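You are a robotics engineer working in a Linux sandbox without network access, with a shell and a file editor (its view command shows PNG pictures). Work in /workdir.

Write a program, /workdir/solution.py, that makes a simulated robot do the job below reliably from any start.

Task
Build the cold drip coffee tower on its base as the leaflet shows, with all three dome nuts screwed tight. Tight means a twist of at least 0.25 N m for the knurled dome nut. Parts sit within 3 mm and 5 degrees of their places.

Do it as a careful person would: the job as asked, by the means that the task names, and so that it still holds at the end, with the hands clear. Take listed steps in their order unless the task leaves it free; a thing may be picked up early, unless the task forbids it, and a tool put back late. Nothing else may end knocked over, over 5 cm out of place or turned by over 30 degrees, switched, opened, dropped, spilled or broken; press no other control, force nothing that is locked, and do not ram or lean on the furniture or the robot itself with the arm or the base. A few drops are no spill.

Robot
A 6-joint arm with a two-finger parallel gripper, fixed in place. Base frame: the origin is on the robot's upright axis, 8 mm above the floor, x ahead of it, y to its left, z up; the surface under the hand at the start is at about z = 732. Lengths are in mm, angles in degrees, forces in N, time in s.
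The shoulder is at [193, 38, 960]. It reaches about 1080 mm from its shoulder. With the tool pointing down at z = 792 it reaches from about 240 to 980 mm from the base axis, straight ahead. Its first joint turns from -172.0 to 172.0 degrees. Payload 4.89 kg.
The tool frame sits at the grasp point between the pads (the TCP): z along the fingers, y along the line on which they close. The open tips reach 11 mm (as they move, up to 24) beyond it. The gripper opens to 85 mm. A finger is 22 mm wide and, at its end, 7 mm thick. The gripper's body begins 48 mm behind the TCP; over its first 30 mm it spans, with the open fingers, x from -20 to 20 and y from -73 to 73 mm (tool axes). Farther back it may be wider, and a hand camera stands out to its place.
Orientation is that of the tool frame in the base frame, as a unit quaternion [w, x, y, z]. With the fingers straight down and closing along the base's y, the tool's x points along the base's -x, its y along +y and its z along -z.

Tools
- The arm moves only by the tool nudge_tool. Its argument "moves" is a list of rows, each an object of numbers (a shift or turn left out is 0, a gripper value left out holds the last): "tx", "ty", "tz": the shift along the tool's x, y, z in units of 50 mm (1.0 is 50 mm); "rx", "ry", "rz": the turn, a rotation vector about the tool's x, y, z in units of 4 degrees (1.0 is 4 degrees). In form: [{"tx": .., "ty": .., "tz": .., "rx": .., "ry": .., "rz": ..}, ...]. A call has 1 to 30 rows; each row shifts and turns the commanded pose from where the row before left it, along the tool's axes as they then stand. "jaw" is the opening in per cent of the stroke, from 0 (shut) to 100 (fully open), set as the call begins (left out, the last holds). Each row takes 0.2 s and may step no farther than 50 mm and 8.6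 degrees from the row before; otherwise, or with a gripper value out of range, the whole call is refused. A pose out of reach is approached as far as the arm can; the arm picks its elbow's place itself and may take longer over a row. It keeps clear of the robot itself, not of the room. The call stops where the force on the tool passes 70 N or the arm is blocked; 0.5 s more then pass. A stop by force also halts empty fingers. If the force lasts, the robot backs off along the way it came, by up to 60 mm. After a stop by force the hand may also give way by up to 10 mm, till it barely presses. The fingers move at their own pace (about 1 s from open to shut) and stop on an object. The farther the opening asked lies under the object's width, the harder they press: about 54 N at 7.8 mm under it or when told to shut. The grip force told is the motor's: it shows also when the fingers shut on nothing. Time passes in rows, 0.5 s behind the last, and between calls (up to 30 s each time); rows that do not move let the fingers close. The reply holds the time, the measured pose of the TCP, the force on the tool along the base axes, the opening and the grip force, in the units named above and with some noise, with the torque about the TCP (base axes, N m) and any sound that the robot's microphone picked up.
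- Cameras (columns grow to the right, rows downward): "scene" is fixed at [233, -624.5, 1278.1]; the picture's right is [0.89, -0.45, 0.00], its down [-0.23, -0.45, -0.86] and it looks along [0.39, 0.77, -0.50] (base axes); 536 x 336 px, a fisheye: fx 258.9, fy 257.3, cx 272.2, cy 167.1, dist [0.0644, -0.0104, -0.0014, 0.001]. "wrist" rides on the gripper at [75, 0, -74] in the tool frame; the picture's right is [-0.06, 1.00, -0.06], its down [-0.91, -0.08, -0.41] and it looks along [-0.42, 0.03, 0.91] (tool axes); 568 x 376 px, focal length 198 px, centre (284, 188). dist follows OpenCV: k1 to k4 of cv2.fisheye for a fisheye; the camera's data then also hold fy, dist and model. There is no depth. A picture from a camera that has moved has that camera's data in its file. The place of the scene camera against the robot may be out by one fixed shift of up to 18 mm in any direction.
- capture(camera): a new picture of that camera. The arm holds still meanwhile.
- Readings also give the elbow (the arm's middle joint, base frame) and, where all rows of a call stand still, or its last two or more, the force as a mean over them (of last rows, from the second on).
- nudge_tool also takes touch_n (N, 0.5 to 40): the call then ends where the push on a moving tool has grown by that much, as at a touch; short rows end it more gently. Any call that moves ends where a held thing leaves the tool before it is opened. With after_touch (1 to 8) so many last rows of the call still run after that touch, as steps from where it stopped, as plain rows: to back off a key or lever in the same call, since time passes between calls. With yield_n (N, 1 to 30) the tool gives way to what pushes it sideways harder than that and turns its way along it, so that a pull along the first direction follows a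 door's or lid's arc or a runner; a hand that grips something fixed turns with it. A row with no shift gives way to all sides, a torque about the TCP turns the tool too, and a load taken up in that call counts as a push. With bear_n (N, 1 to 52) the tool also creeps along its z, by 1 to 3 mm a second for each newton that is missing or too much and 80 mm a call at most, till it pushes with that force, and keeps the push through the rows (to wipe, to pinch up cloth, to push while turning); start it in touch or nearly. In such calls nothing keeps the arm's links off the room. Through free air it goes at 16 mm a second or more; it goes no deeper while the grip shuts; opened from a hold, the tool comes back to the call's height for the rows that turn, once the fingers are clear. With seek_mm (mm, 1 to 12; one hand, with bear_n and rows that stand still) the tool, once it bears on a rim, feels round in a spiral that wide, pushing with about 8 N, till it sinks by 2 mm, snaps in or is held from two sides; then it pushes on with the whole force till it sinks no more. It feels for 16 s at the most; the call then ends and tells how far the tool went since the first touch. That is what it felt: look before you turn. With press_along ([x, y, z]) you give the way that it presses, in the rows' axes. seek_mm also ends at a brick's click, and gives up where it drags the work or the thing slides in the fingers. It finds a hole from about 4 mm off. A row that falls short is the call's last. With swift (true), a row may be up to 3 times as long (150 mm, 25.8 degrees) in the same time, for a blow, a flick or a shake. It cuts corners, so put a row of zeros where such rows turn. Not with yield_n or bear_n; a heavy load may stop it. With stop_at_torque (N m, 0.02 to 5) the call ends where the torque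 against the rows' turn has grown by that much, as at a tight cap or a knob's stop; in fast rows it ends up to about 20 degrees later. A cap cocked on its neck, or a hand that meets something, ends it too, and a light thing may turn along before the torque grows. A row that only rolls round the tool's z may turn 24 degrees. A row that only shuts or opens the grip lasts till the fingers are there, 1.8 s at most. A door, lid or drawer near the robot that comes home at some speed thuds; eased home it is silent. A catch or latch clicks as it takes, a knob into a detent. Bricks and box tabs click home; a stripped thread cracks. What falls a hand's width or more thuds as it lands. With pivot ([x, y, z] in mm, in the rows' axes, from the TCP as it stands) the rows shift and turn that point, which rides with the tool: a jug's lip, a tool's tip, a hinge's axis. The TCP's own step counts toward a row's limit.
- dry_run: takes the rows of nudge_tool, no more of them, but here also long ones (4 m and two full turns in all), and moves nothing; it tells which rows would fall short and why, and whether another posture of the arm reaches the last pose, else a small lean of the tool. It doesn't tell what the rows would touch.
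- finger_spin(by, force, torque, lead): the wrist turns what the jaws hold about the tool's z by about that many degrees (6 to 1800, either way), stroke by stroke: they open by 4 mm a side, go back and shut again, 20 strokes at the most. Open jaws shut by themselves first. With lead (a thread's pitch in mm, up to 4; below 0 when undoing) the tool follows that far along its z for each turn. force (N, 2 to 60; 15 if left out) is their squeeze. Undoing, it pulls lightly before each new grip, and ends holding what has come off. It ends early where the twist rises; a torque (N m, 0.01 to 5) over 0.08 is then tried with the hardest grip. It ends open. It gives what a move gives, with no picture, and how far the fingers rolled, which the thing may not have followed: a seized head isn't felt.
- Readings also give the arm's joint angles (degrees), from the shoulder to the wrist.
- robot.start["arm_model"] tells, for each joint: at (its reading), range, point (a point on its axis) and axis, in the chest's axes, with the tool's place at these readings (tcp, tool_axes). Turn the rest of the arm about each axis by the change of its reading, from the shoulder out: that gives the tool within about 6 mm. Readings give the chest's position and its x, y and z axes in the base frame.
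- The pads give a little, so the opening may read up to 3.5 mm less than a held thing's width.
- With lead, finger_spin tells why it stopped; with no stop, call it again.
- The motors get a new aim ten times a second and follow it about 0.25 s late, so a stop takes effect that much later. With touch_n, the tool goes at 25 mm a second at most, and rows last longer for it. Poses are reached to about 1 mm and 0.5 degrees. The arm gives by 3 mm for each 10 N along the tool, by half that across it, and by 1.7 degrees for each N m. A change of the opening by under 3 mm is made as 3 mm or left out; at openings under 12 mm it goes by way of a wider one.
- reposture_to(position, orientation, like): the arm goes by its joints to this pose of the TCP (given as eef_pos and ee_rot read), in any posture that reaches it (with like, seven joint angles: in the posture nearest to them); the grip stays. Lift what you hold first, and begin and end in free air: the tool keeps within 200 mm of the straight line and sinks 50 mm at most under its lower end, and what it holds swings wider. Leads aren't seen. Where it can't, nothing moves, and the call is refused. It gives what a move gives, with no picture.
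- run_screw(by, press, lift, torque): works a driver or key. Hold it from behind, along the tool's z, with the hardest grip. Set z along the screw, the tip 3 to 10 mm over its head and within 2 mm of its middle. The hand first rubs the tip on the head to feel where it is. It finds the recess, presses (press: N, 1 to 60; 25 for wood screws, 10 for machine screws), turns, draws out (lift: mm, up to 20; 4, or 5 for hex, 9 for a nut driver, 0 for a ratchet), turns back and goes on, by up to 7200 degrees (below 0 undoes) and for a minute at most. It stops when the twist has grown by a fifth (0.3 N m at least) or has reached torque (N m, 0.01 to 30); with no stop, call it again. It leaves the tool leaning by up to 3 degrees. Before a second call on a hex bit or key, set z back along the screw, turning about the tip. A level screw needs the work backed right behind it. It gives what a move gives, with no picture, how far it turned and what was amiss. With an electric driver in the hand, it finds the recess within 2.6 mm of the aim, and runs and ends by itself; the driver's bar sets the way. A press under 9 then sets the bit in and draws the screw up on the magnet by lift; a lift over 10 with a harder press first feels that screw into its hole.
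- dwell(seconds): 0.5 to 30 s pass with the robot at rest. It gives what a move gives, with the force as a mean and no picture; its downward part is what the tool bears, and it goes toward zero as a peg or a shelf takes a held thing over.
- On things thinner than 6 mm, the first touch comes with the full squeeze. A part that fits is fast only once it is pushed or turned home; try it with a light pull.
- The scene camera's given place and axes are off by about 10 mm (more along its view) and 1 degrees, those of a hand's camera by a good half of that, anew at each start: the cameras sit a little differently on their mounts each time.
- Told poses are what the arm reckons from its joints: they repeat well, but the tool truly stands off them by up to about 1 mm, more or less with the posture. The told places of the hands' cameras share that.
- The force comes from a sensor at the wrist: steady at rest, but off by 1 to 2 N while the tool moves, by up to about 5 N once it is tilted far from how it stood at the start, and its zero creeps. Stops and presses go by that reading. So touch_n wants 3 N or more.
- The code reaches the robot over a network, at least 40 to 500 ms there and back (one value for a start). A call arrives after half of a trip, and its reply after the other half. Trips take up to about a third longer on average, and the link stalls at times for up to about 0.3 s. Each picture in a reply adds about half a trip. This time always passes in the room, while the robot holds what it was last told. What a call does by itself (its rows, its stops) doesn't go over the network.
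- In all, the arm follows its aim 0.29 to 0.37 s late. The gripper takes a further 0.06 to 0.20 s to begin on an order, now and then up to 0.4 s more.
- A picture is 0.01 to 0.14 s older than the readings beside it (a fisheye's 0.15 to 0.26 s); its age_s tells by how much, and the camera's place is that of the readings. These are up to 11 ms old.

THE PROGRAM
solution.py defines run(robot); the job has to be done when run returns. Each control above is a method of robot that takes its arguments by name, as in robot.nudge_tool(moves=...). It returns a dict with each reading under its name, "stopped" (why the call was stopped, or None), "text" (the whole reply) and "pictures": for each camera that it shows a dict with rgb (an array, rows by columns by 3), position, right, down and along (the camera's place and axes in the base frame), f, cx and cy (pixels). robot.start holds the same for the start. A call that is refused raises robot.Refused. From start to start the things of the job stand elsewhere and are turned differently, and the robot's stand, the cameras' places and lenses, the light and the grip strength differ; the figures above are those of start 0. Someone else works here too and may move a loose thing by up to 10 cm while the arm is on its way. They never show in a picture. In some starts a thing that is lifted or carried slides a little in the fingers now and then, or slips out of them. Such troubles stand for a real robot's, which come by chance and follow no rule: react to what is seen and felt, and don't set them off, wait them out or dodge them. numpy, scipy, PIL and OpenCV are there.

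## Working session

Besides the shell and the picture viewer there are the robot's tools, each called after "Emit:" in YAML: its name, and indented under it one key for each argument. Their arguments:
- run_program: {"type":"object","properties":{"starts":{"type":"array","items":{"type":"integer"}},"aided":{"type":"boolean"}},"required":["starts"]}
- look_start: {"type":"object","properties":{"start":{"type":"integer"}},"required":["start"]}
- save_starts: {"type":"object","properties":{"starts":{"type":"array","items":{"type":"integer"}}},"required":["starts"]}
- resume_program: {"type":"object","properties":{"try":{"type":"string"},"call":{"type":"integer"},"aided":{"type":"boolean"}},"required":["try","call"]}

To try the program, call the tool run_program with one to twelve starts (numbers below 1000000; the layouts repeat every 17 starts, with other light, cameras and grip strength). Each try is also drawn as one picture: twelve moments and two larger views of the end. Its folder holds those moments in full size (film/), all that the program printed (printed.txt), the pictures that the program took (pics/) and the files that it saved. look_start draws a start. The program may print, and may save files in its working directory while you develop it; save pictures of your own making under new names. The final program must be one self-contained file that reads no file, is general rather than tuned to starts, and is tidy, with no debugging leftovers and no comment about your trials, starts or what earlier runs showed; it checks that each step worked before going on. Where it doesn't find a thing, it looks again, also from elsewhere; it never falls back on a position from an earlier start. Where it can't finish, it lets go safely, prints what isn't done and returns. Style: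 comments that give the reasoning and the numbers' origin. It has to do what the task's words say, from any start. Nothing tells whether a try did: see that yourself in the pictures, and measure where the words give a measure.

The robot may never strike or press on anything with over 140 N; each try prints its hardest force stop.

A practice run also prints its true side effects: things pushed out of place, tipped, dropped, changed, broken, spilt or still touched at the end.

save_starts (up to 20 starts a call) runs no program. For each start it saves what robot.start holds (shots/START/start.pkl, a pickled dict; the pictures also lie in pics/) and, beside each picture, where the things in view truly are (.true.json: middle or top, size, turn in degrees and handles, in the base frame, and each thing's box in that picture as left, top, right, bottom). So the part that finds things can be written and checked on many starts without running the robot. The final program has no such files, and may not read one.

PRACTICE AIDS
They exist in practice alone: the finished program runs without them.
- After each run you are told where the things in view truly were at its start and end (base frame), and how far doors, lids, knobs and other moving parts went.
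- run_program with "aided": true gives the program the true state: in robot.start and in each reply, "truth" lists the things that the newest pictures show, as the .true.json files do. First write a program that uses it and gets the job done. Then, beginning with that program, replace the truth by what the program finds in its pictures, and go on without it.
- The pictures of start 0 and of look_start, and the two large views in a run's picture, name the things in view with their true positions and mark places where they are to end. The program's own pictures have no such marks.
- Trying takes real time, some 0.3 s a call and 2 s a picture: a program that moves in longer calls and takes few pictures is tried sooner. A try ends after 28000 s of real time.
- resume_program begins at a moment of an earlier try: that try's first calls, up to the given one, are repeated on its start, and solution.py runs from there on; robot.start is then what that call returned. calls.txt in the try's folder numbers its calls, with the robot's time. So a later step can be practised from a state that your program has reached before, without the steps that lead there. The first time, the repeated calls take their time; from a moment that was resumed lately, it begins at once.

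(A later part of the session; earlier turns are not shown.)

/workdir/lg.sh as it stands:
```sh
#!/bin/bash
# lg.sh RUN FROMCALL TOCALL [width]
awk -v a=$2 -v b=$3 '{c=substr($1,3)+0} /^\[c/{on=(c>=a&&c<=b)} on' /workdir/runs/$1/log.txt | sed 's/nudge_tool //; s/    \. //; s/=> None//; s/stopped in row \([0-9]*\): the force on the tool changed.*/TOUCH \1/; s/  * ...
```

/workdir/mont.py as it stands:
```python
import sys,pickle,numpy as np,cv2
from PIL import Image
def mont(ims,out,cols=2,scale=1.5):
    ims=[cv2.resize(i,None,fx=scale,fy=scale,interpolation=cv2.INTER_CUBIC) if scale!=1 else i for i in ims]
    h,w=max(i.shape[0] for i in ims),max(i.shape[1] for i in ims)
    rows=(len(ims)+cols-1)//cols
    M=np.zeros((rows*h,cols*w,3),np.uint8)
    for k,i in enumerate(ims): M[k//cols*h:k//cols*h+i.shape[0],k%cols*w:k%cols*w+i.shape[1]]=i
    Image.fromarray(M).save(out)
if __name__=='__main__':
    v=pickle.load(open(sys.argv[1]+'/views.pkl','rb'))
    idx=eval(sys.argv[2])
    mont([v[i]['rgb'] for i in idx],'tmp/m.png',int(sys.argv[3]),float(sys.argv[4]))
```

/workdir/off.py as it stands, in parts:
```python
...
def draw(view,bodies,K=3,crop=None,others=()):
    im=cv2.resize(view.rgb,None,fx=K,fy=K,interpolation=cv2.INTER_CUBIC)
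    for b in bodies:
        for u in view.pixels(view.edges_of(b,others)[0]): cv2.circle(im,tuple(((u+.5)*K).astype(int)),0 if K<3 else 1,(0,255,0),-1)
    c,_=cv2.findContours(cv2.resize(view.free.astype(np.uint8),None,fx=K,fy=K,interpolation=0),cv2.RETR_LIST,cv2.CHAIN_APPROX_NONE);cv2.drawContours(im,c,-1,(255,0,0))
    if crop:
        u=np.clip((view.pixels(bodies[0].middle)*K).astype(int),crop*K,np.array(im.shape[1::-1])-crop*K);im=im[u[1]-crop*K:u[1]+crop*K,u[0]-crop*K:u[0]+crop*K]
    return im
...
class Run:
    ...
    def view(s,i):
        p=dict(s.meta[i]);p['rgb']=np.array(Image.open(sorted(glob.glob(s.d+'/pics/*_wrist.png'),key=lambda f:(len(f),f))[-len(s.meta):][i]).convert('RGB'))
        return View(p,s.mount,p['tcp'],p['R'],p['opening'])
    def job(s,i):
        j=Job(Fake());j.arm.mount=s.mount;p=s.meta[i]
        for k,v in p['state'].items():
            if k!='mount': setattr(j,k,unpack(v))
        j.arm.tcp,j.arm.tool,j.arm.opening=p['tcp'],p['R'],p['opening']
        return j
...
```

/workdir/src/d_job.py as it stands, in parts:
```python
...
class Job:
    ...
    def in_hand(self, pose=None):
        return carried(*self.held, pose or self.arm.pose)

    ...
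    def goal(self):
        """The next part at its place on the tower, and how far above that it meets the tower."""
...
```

```bash
cd /workdir && grep -n "MARK" runs/016_start15/log.txt | tail -6; grep "recheck_base" runs/016_start15/log.txt | head -1 | cut -c1-130; c=$(grep "MARK add_part .* built 8" runs/016_start15/log.txt | head -1 | awk '{print $6}'); ./lg.sh 016_start15 $c $((c+26)) 150
```

```text
346:[c264 p92 t495] MARK put 264 built 7
368:[c279 p96 t525] MARK add_part 279 built 8
384:[c292 p101 t545] MARK put 292 built 8
475:[c359 p119 t650] MARK add_part 359 built 8
511:[c388 p132 t709] MARK add_part 388 built 8
546:[c417 p145 t768] MARK add_part 417 built 8
[c59 p26 t124] recheck_base  => True base@[ 934.85 -130.39  737.04] lean0.0 yaw4.28 err[-0.1 -0.4  0. ] tilt0 m0.78
[c279 p96 t525] recheck_base => True base@[ 934.86 -130.33 737.17] lean0.0 yaw4.21 err[-0.1 -0.3 0.2] tilt0 m0.59
[c279 p96 t525] seen? pillar@[894.31 -70.88 863.81] lean0.2 err[ 0.3 0.1 -0.2] tilt0 m0.77
[c279 p96 t525] on_tower => pillar@[894.31 -70.88 863.81] lean0.2 err[ 0.3 0.1 -0.2] tilt0 rel [-33.31 57.63 117.01] off [-0.37 0.49 -0.75]
[c279 p96 t525] add_part 
[c279 p96 t525] MARK add_part 279 built 8
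[c279 p96 t525] plan => (20.20 grip(h22 t35 w17.6) -25.79) 
[c280 p96 t526] moves=2 jaw=39.53 -> [894.5 -71.6 995.1] F [-0.3 -0.4 -0.1] T [0.04 -0.05 -0.01] o 32.0 0.0 
[c281 p96 t532] moves=23 -> [974.3 53.7 793.4] F [-0.5 0.3 -0.2] T [-0.05 -0.07 -0.01] o 32.0 0.0 
[c283 p97 t536] moves=14 -> [1048.9 53.9 808.9] F [-1.7 0.6 1.2] T [-0.16 -0.14 -0.12] o 32.0 0.1 
[c284 p98 t536] seen? shelf@[1061.7 57.8 736.78] lean0.0 yaw50.99 err[ 0.9 -0.3 -0.2] tilt0 m0.81
[c284 p98 t536] locate => shelf@[1061.7 57.8 736.78] lean0.0 yaw50.99 err[ 0.9 -0.3 -0.2] tilt0 
[c285 p98 t537] moves=4 -> [1039.0 81.4 783.8] F [-0.5 1.1 1.9] T [-0.22 0.06 -0.11] o 32.0 0.0 
[c286 p98 t539] moves=5 touch_n=5.0 -> [1038.7 81.6 764.1] F [-0.9 0.4 1.6] T [-0.12 0.0 -0.06] o 32.0 0.1 
[c287 p99 t539] seen? shelf@[1061.72 57.89 736.76] lean0.0 yaw51.02 err[ 1. -0.2 -0.2] tilt0 m0.77
[c287 p99 t539] locate => shelf@[1061.72 57.89 736.76] lean0.0 yaw51.02 err[ 1. -0.2 -0.2] tilt0 
[c288 p99 t540] moves=3 -> [1039.7 81.3 764.5] F [-0.8 0.7 1.7] T [-0.18 0.02 -0.09] o 32.0 0.0 
[c289 p99 t542] moves=2 jaw=0.0 -> [1039.5 81.4 764.8] F [-1.5 0.6 2.1] T [-0.13 -0.05 -0.09] o 15.6 57.9 
[c291 p100 t545] moves=8 -> [1039.6 81.4 794.2] F [-1.6 1.5 0.1] T [-0.21 -0.17 -0.19] o 15.6 57.2 
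[c292 p101 t545] check_hold shelf@[1061.79 57.52 766.18] lean0.0 yaw50.75 err[4.6 1.9 1.2] tilt1 m0.34 intool [ 6.1 -30.2 30. ]
[c292 p101 t545] take grip(h22 t35 w17.6)
[c292 p101 t545] MARK put 292 built 8
[c293 p101 t549] moves=19 -> [936.4 -97.6 1010.6] F [-0.7 1.4 1.9] T [-0.09 0.05 -0.09] o 15.6 57.7 
[c294 p102 t549] check_hold shelf@[ 931.85 -128.82 983.63] lean11.8 yaw4.20 err[ 2.7 -0.8 1.6] tilt0 m0.36 intool [ 7.7 -30.1 27.5]
[c294 p102 t549] recheck_base => True base@[ 935.12 -130.79 736.82] lean0.0 yaw4.34 err[ 0.1 -0.8 -0.2] tilt0 m0.75
[c295 p102 t551] moves=4 -> [933.8 -96.3 995.1] F [-2.2 2.4 7.2] T [0.2 0.36 -0.1] o 15.6 58.1 
[c296 p103 t551] check_hold shelf@[ 934.15 -129.79 970.35] lean0.3 yaw4.23 err[ 4. -1.7 15.3] tilt11 m0.41 intool [ 8.2 -30.1 27.6]
[c296 p103 t551] recheck_base => True base@[ 934.82 -130.73 736.77] lean0.0 yaw4.50 err[-0.2 -0.7 -0.2] tilt0 m0.61
[c297 p103 t553] moves=3 -> [934.0 -98.5 987.7] F [-1.1 0.0 8.9] T [0.09 0.39 -0.05] o 15.6 58.0 
[c298 p103 t554] moves=3 -> [933.8 -96.9 986.6] F [-3.4 1.2 10.1] T [0.08 0.37 0.01] o 15.6 58.1 
[c299 p103 t555] moves=3 -> [933.9 -96.9 986.2] F [-2.8 1.6 10.9] T [-0.02 0.39 -0.03] o 15.6 57.3 
[c300 p103 t557] moves=3 -> [934.4 -97.2 986.2] F [-2.5 0.4 9.3] T [-0.11 0.29 0.06] o 15.6 57.8 
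[c301 p103 t559] moves=10 touch_n=5.0 -> [934.3 -97.0 983.9] F [-1.3 1.0 2.4] T [-0.01 0.05 -0.04] o 15.6 57.7 TOUCH 7
[c301 p103 t559] lower => 30.28 
[c302 p103 t560] moves=4 -> [935.3 -97.2 994.0] F [-1.0 1.3 0.5] T [-0.11 -0.08 -0.11] o 15.6 57.7 
[c303 p104 t560] check_hold shelf@[ 934.74 -130.22 963.31] lean4.6 yaw4.29 err[ 4.5 -0.8 -0.7] tilt1 m0.72 intool [ 13.1 -30.1 30.9]
[c303 p104 t560] recheck_base => True base@[ 935.1 -130.45 736.8 ] lean0.0 yaw4.52 err[ 0.1 -0.5 -0.2] tilt0 m0.79
[c304 p104 t562] moves=3 -> [933.5 -96.9 990.6] F [-0.6 0.5 1.3] T [0.0 0.06 -0.04] o 15.6 58.1 
[c305 p104 t564] moves=9 touch_n=5.0 -> [933.5 -96.9 986.8] F [-1.1 2.6 1.9] T [-0.16 0.06 -0.21] o 15.6 57.5 TOUCH 7
[c305 p104 t564] lower => 28.32 
```

```bash
cd /workdir && python3 - <<'E'
from off import *
r=Run('016_start13');j=r.job(56);g=j.goal()[0]
ims=[draw(r.view(i),[g],4,70,[j.base]+j.built) for i in (55,56)]
r=Run('016_start15');j=r.job(101)
ims+=[draw(r.view(101),[j.in_hand()],2,140)]
mont(ims,'tmp/m.png',3,1)
E
for s in 0 15; do grep -B1 on_tower runs/016_start$s/log.txt | grep "seen?" | sed 's/.*seen? //; s/@.*lean/ /' | tr -s ' ' | tr '\n' ';'; echo; done;  ./lg.sh 016_start13 142 150 140; ./lg.sh 016_start0 313 330 150
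```

```text
flask 0.3 err[-0. 0.1 0.4] tilt0 m0.61;shelf 0.4 yaw71.37 err[-0.3 -0.5 -0.8] tilt0 m0.62;coffee cylinder 0.0 err[ 0.2 -0.2 -0.1] tilt0 m0.70;ceramic filter 0.2 err[-0.1 -0.2 -0.3] tilt0 m0.48;drip spreader 0.1 err[0.3 0.1 0.2] tilt0 m0.60;pillar 0.1 err[-0.4 -0.7 -1. ] tilt0 m0.75;pillar 0.1 err[ 0.1 0.3 -0.8] tilt0 m0.82;pillar 0.3 err[ 0. 0.2 -0.8] tilt0 m0.59;shelf 0.1 yaw71.58 err[-0.2 0.2 -0.3] tilt0 m0.55;dome nut 0.1 err[ 0.5 -0.1 -0.1] tilt0 m0.60;
flask 0.1 err[-0.2 -0.1 0.1] tilt0 m0.66;shelf 0.1 yaw4.57 err[-0. -0.8 0.6] tilt0 m0.68;coffee cylinder 0.1 err[-0.3 0.2 0.5] tilt0 m0.75;ceramic filter 0.2 err[-0.5 0. 0.1] tilt0 m0.41;drip spreader 0.1 err[ 0.4 -0.4 -0.6] tilt0 m0.70;pillar 0.3 err[-0.4 -1. 0.2] tilt0 m0.73;pillar 0.2 err[ 0.3 -0.1 -0. ] tilt0 m0.69;pillar 0.2 err[ 0.3 0.1 -0.2] tilt0 m0.77;shelf 0.2 yaw4.39 err[ 0.6 -0.9 78.2] tilt0 m0.12;shelf 0.4 yaw4.25 err[ 0.7 -1. 81.4] tilt0 m0.11;
[c142 p54 t288] check_hold ceramic filter@[ 715.35 -280.67 890.84] lean0.3 err[-0.7 0.3 0.8] tilt0 m0.69 intool [-0.7 0. 79.9]
[c142 p54 t288] recheck_base => True base@[ 713.5 -280.4 742.55] lean0.1 yaw88.88 err[-0.5 0.6 0.6] tilt0 m0.62
[c143 p54 t290] moves=3 -> [714.5 -281.3 965.4] F [0.0 0.6 -0.9] T [-0.08 0.0 0.02] o 6.8 52.9 
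[c144 p54 t291] moves=3 -> [714.2 -280.1 965.1] F [0.2 0.3 -0.1] T [-0.04 0.02 0.01] o 6.8 52.8 
[c145 p54 t292] moves=3 -> [714.8 -281.3 966.2] F [0.3 0.6 -0.6] T [-0.09 0.03 0.0] o 6.8 52.6 
[c146 p54 t294] moves=3 -> [714.5 -281.0 966.0] F [1.2 0.5 0.5] T [-0.08 0.17 -0.01] o 6.8 53.2 
[c147 p54 t297] moves=9 touch_n=5.0 -> [714.5 -281.0 957.0] F [0.1 -0.1 -0.2] T [0.01 0.06 0.01] o 6.8 52.6 
[c148 p54 t300] moves=12 touch_n=5.0 -> [714.5 -280.7 913.9] F [0.1 0.7 0.6] T [-0.11 0.0 0.0] o 6.8 53.6 
[c149 p54 t302] moves=11 touch_n=5.0 -> [714.4 -281.0 908.7] F [0.4 0.3 0.6] T [-0.04 0.04 0.0] o 6.8 52.6 TOUCH 10
[c149 p54 t302] lower => -0.34 
[c149 p54 t302] put 
[c150 p54 t304] moves=2 jaw=18.57 -> [714.4 -281.0 908.7] F [0.3 0.3 0.1] T [-0.04 0.03 0.0] o 16.0 0.0 
[c313 p109 t575] moves=14 -> [912.1 -181.9 997.7] F [0.3 0.5 0.3] T [-0.06 0.03 0.01] o 33.2 0.0 
[c315 p110 t579] moves=14 -> [958.3 -191.9 997.5] F [1.2 0.5 -0.1] T [-0.07 0.17 0.0] o 33.2 0.1 
[c316 p111 t579] recheck_base => True base@[ 919.86 -144.22 732.21] lean0.1 yaw71.94 err[-0.1 -0.2 0.2] tilt0 m0.51
[c316 p111 t579] seen? dome nut@[ 963.49 -193.12 925.89] lean0.1 err[ 0.5 -0.1 -0.1] tilt0 m0.60
[c316 p111 t579] on_tower => dome nut@[ 963.49 -193.12 925.89] lean0.1 err[ 0.5 -0.1 -0.1] tilt0 rel [-33.05 -57.13 196.05] off [-0.04 -0.05 6.28]
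[c316 p111 t579] turning_arc => (25 57.94 -82.06) 
[c317 p111 t580] moves=2 jaw=38.92 -> [958.2 -192.0 997.4] F [1.4 0.8 -0.3] T [-0.12 0.18 -0.01] o 33.2 0.1 
[c318 p111 t584] moves=12 -> [957.6 -200.2 981.7] F [2.0 0.5 -0.1] T [-0.04 0.28 0.12] o 33.2 0.2 
[c319 p111 t586] moves=7 touch_n=5.0 -> [959.2 -200.1 954.4] F [1.8 0.6 0.4] T [-0.09 0.25 0.1] o 33.2 0.1 
[c320 p111 t587] moves=3 swift=0.0 jaw=38.92 -> [959.2 -200.2 954.3] F [1.6 0.9 -0.1] T [-0.1 0.22 0.08] o 33.2 0.0 
[c321 p111 t593] moves=21 swift=0.0 stop_at_torque=0.13 jaw=0.0 -> [962.1 -186.0 953.9] F [-0.3 -1.3 -0.3] T [0.02 -0.11 0.03] o 23.5 54.5 stopped in 
[c321 p111 t593] MARK tighten 321 built 9
[c321 p111 t593] tighten => 0.00 
[c321 p111 t593] Traceback (most recent call last):
 File "solution.py" line 1525 in run
 _run(_Robot(robot))
 ~~~~^^^^^^^^^^^^^^^
 File "solution.py" line 1413 in run
 job.add_part(look_first=False)
 ~~~~~~~~~~~~^^^^^^^^^^^^^^^^^^
 File "solution.py" line 1490 in g
 r = f(self *a **k)
 File "solution.py" line 1386 in add_part
 self.screw_down(part)
 ~~~~~~~~~~~~~~~^^^^^^
 File "solution.py" line 1343 in screw_down
 if twist >= TIGHT:
 ^^^^^
NameError: name 'TIGHT' is not defined
```

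View /workdir/tmp/m.png

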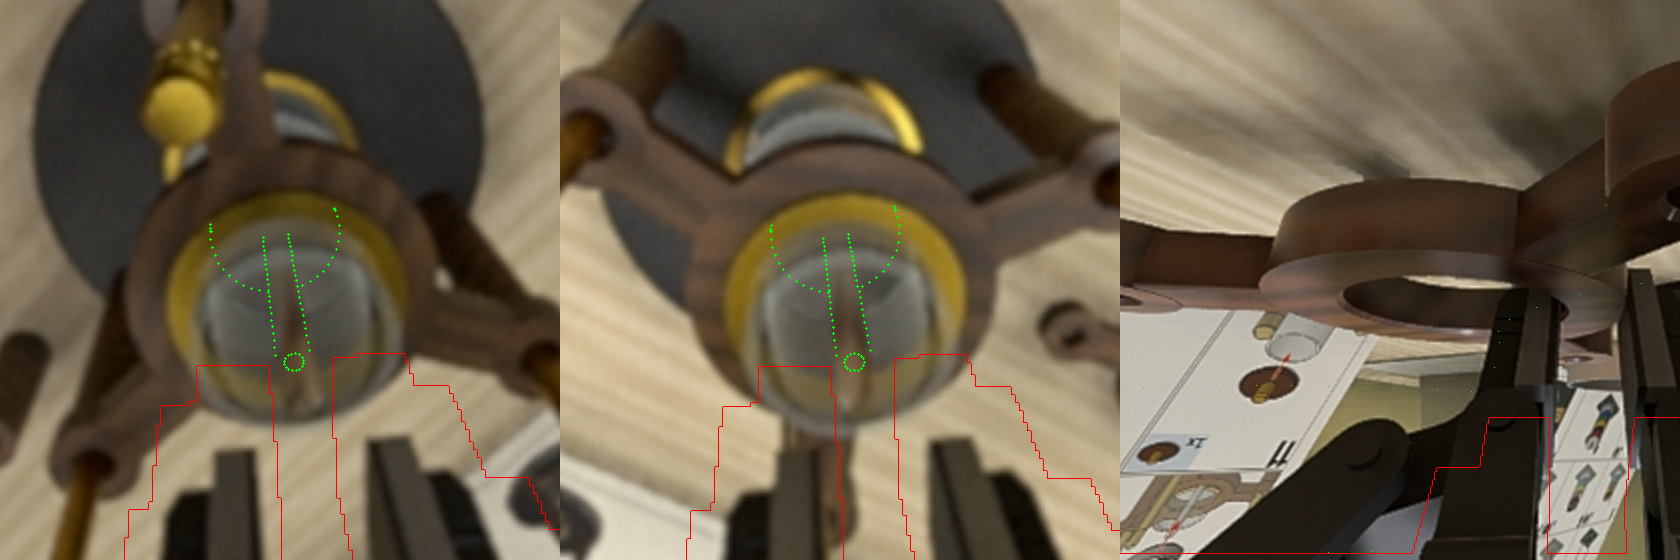

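```bash
cd /workdir && ls && wc -l src/*.py && cat src/a_shapes.py
```

```text
ba.py
leaf.py
lg.sh
lib0.py
lsall.py
mk.py
mont.py
off.py
pics
prof.py
prof2.py
runs
shots
solution.py
src
start0
t1.py
t2.py
t3.py
t4.py
t5.py
t6.py
tmp
traces.py
util.py
x1.py
  213 src/a_shapes.py
  344 src/b_vision.py
  173 src/c_arm.py
  393 src/d_job.py
  296 src/e_work.py
   98 src/z_dev.py
 1517 total
"""Builds the cold drip coffee tower in the order of its leaflet.

Everything is found with the wrist camera, whose mount is first calibrated from
the pictures themselves. The kit's parts are turned shapes of known proportions,
so their rims and outlines are fitted to the edges in the pictures: on the bench,
in the fingers and on the tower. Lengths are in mm, angles in degrees.
"""
import functools
import itertools

import cv2
import numpy as np
from scipy.optimize import least_squares
from scipy.spatial.transform import Rotation

UP = np.array([0.0, 0.0, 1.0])


def unit(v):
    return v / (np.linalg.norm(v, axis=-1, keepdims=True) + 1e-12)


def turn(vector):
    """Rotation matrix of a rotation vector."""
    return Rotation.from_rotvec(vector, degrees=True).as_matrix()


def turn_vector(matrix):
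    return Rotation.from_matrix(matrix).as_rotvec(degrees=True)


def level(bearing):
    """Level unit vector(s) at a bearing from the x axis."""
    a = np.radians(bearing)
    return np.stack([np.cos(a), np.sin(a), 0 * a], -1)


def bearing_of(v):
    return np.degrees(np.arctan2(v[1], v[0]))


def wrap(angle, period=360):
    return (angle + period / 2) % period - period / 2


def apart(a, b):
    """Distance as seen from above."""
    return float(np.hypot(a[0] - b[0], a[1] - b[1]))


# --------------------------------------------------------------------------
# The kit. Sizes are triangulated from close pictures and hold for a base plate
# 160 mm across; the whole kit is scaled by what the plate measures.
# --------------------------------------------------------------------------

ROD_CIRCLE = 66.0
ROD_TOP = 203.5
SPOKES = level(np.array([0.0, 120.0, 240.0]))


class Shape:
    """A part about its own upright axis, with z = 0 at its foot.

    hub describes what lies round that axis, spoke what lies round each of the
    three rod places. Each has rims (r, z), walls (r, z0, z1) whose outline
    shows, opaque tubes (inner r, outer r, z0, z1) and glass (r, z0, z1).
    """

    def __init__(self, name, height, radius, hub, spoke=None, arm_edges=()):
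        self.name, self.height, self.radius = name, height, radius
        self.round = spoke is None
        groups = [(np.zeros(3), hub)]
        if spoke:
            groups += [(ROD_CIRCLE * s, spoke) for s in SPOKES]

        def gather(key, width):
            rows = [(*at[:2], *row) for at, group in groups for row in group.get(key, ())]
            return np.array(rows, float).reshape(-1, width + 2)

        self.rims, self.walls = gather("rims", 2), gather("walls", 3)
        self.tubes = gather("tubes", 4)
        self.bulk = np.vstack([self.tubes[:, [0, 1, 3, 4, 5]], gather("glass", 3)])
        points, tangents = [], []
        for x, y, r, z in self.rims:
            out = level(np.linspace(0, 360, int(np.clip(2.5 * r, 16, 72)), endpoint=False))
            points.append([x, y, z] + r * out)
            tangents.append(np.cross(UP, out))
        for along, (start, end, side, z) in itertools.product(SPOKES, arm_edges):
            run = np.linspace(start, end, 7)[:, None] * along
            points.append(run + side * np.cross(UP, along) + z * UP)
            tangents.append(np.tile(along, (7, 1)))
        self.points, self.tangents = np.vstack(points), np.vstack(tangents)

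    def hides(self, points, eye):
        """Which points lie behind opaque material, for an eye in the part's frame."""
        way = unit(eye - points)
        start = (points + 0.7 * way)[:, None]
        x, y, inner, outer, z0, z1 = self.tubes.T
        rise = np.where(np.abs(way[:, 2:]) < 1e-6, 1e-6, way[:, 2:])
        ta, tb = (z0 + 0.2 - start[..., 2]) / rise, (z1 - 0.2 - start[..., 2]) / rise
        t0, t1 = np.maximum(np.minimum(ta, tb), 0), np.maximum(ta, tb)
        t1 = np.minimum(t1, np.linalg.norm(eye - points, axis=1)[:, None])
        dx, dy = start[..., 0] - x, start[..., 1] - y
        wx, wy = way[:, :1], way[:, 1:2]
        nearest = np.clip(-(dx * wx + dy * wy) / (wx ** 2 + wy ** 2 + 1e-12), t0, t1)
        r0, r1, least = (np.hypot(dx + t * wx, dy + t * wy) for t in (t0, t1, nearest))
        return ((t1 > t0) & (least < outer - 0.2) & (np.maximum(r0, r1) > inner + 0.2)).any(1)

    def outline(self, eye):
        """Points and tangents of the edges that such an eye sees."""
        points, tangents = [self.points], [self.tangents]
        for x, y, r, z0, z1 in self.walls:
            distance = apart(eye, (x, y))
            if distance > 1.3 * r:
                heights = np.arange(z0 + 1.5, z1, 3.0)[:, None] * UP
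                for side in np.degrees(np.arccos(r / distance)) * np.array([-1, 1]):
                    out = level(bearing_of(eye - [x, y, 0]) + side)
                    points.append([x, y, 0] + r * out + heights)
                    tangents.append(np.tile(UP, (len(heights), 1)))
        points, tangents = np.vstack(points), np.vstack(tangents)
        seen = ~self.hides(points, eye)
        return points[seen], tangents[seen]


BASE = Shape(
    "base", ROD_TOP, 80,
    dict(rims=[(80, 0), (80, 10.5), (29, 20), (33, 20)],
         tubes=[(0, 80, 0, 12), (29, 33, 12, 20)]),
    dict(rims=[(8.9, 105), (2.7, ROD_TOP)], walls=[(9, 12, 105), (4, 105, 202)],
         tubes=[(0, 9, 12, 105), (0, 4, 105, ROD_TOP)]))
FLASK = Shape(
    "flask", 66, 28,
    dict(rims=[(28, 3), (25, 3), (28, 40), (25, 40), (18.5, 54), (15.5, 54), (18.5, 66),
               (15.5, 66)],
         walls=[(28, 0, 40), (18.5, 54, 66)], glass=[(28, 0, 46), (18.5, 46, 66)]))
SHELF = Shape(
    "shelf", 12, 78,
    dict(rims=[(22.6, 11.2), (22.6, 1), (36, 12), (36, 0)], tubes=[(22.6, 36, 0, 12)]),
    dict(rims=[(4.9, 11), (12, 12), (12, 0)], walls=[(12, 0, 12)], tubes=[(5.7, 12, 0, 12)]),
    arm_edges=[(38, 55, -8, 12), (38, 55, 8, 12)])
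CYLINDER = Shape(
    "coffee cylinder", 56, 27,
    dict(rims=[(22, 3), (27, 33), (27, 38), (21.9, 38), (22, 56), (19, 56)],
         walls=[(22, 0, 33), (22, 38, 56)], tubes=[(22, 27, 33, 38)], glass=[(22, 0, 56)]))
FILTER = Shape(
    "ceramic filter", 74, 18,
    dict(rims=[(18, 0), (18, 6), (2, 74)], walls=[(18, 0, 6), (3.5, 6, 71)],
         tubes=[(0, 18, 0, 6), (0, 3.5, 6, 74)]))
SPREADER = Shape(
    "drip spreader", 18, 23.5,
    dict(rims=[(23.4, 6), (23.4, 18), (20.4, 18), (20.4, 9), (4.2, 9)], walls=[(23.4, 6, 18)],
         tubes=[(15, 18.4, 0, 6), (4.2, 23.4, 6, 9), (20.4, 23.4, 9, 18)]))
PILLAR = Shape(
    "pillar", 60, 11,
    dict(rims=[(11, 0), (11, 60), (4.8, 59), (4.8, 1)], walls=[(11, 0, 60)],
         tubes=[(5.7, 11, 0, 60), (0, 10, 2, 58)]))
NUT = Shape(
    "dome nut", 22.5, 12.3,
    dict(rims=[(12.3, 0), (12.1, 15), (10, 15)], walls=[(12.2, 0, 15)],
         tubes=[(0, 12.3, 0, 15), (0, 8, 15, 19), (0, 4, 19, 22.5)]))
VESSEL = Shape(
    "water vessel", 75, 29,
    dict(rims=[(22, 0), (29, 12), (29, 17), (26, 17), (29, 75), (26, 75)],
         walls=[(22, 0, 12), (29, 12, 75)],
         tubes=[(0, 22, 0, 12), (0, 29, 12, 17)], glass=[(29, 17, 75)]))
LID = Shape(
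    "lid", 28, 30,
    dict(rims=[(30, 6), (30, 9), (28.2, 11.3), (7.7, 11.3), (9, 26), (7, 28)],
         walls=[(8.4, 15, 22)], tubes=[(0, 25.4, 0, 6), (0, 30, 6, 9), (0, 28, 9, 11.3),
                                       (0, 7.7, 11.3, 28)]))

LEAFLET_ORDER = [FLASK, SHELF, CYLINDER, FILTER, SPREADER, PILLAR, PILLAR, PILLAR, SHELF,
                 NUT, NUT, NUT, VESSEL, LID]


class Body:
    """A shape at a place (its foot), with its axes and scale."""

    def __init__(self, shape, place, axes, scale):
        self.shape, self.scale = shape, scale
        self.place, self.axes = np.array(place, float), np.array(axes, float)

    def outward(self, points):
        return self.place + self.scale * np.asarray(points, float) @ self.axes.T

    def inward(self, points):
        return (points - self.place) @ self.axes / self.scale

    @property
    def middle(self):
        return self.outward(UP * self.shape.height / 2)

    @property
    def top(self):
        return self.posts()[:, 3].max()

    @property
    def lean(self):
        return np.degrees(np.arccos(np.clip(self.axes[2, 2], -1, 1)))

    def moved(self, shift=(0, 0, 0), by=(0, 0, 0), grow=0.0, about=None):
        about, rotation = self.place if about is None else about, turn(by)
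        return Body(self.shape, about + rotation @ (self.place - about) + shift,
                    rotation @ self.axes, self.scale + grow)

    def posts(self):
        """Upright cylinders (x, y, radius, top) that cover the body."""
        rows, slant = [], np.sin(np.radians(self.lean))
        for x, y, r, z0, z1 in self.shape.bulk:
            for z in np.linspace(z1, z0, (self.lean > 5) + 1 + int((z1 - z0) * slant / 8)):
                at = self.outward([x, y, z])
                rows.append((at[0], at[1], r * self.scale, at[2] + r * self.scale * slant))
        return np.array(rows)
```

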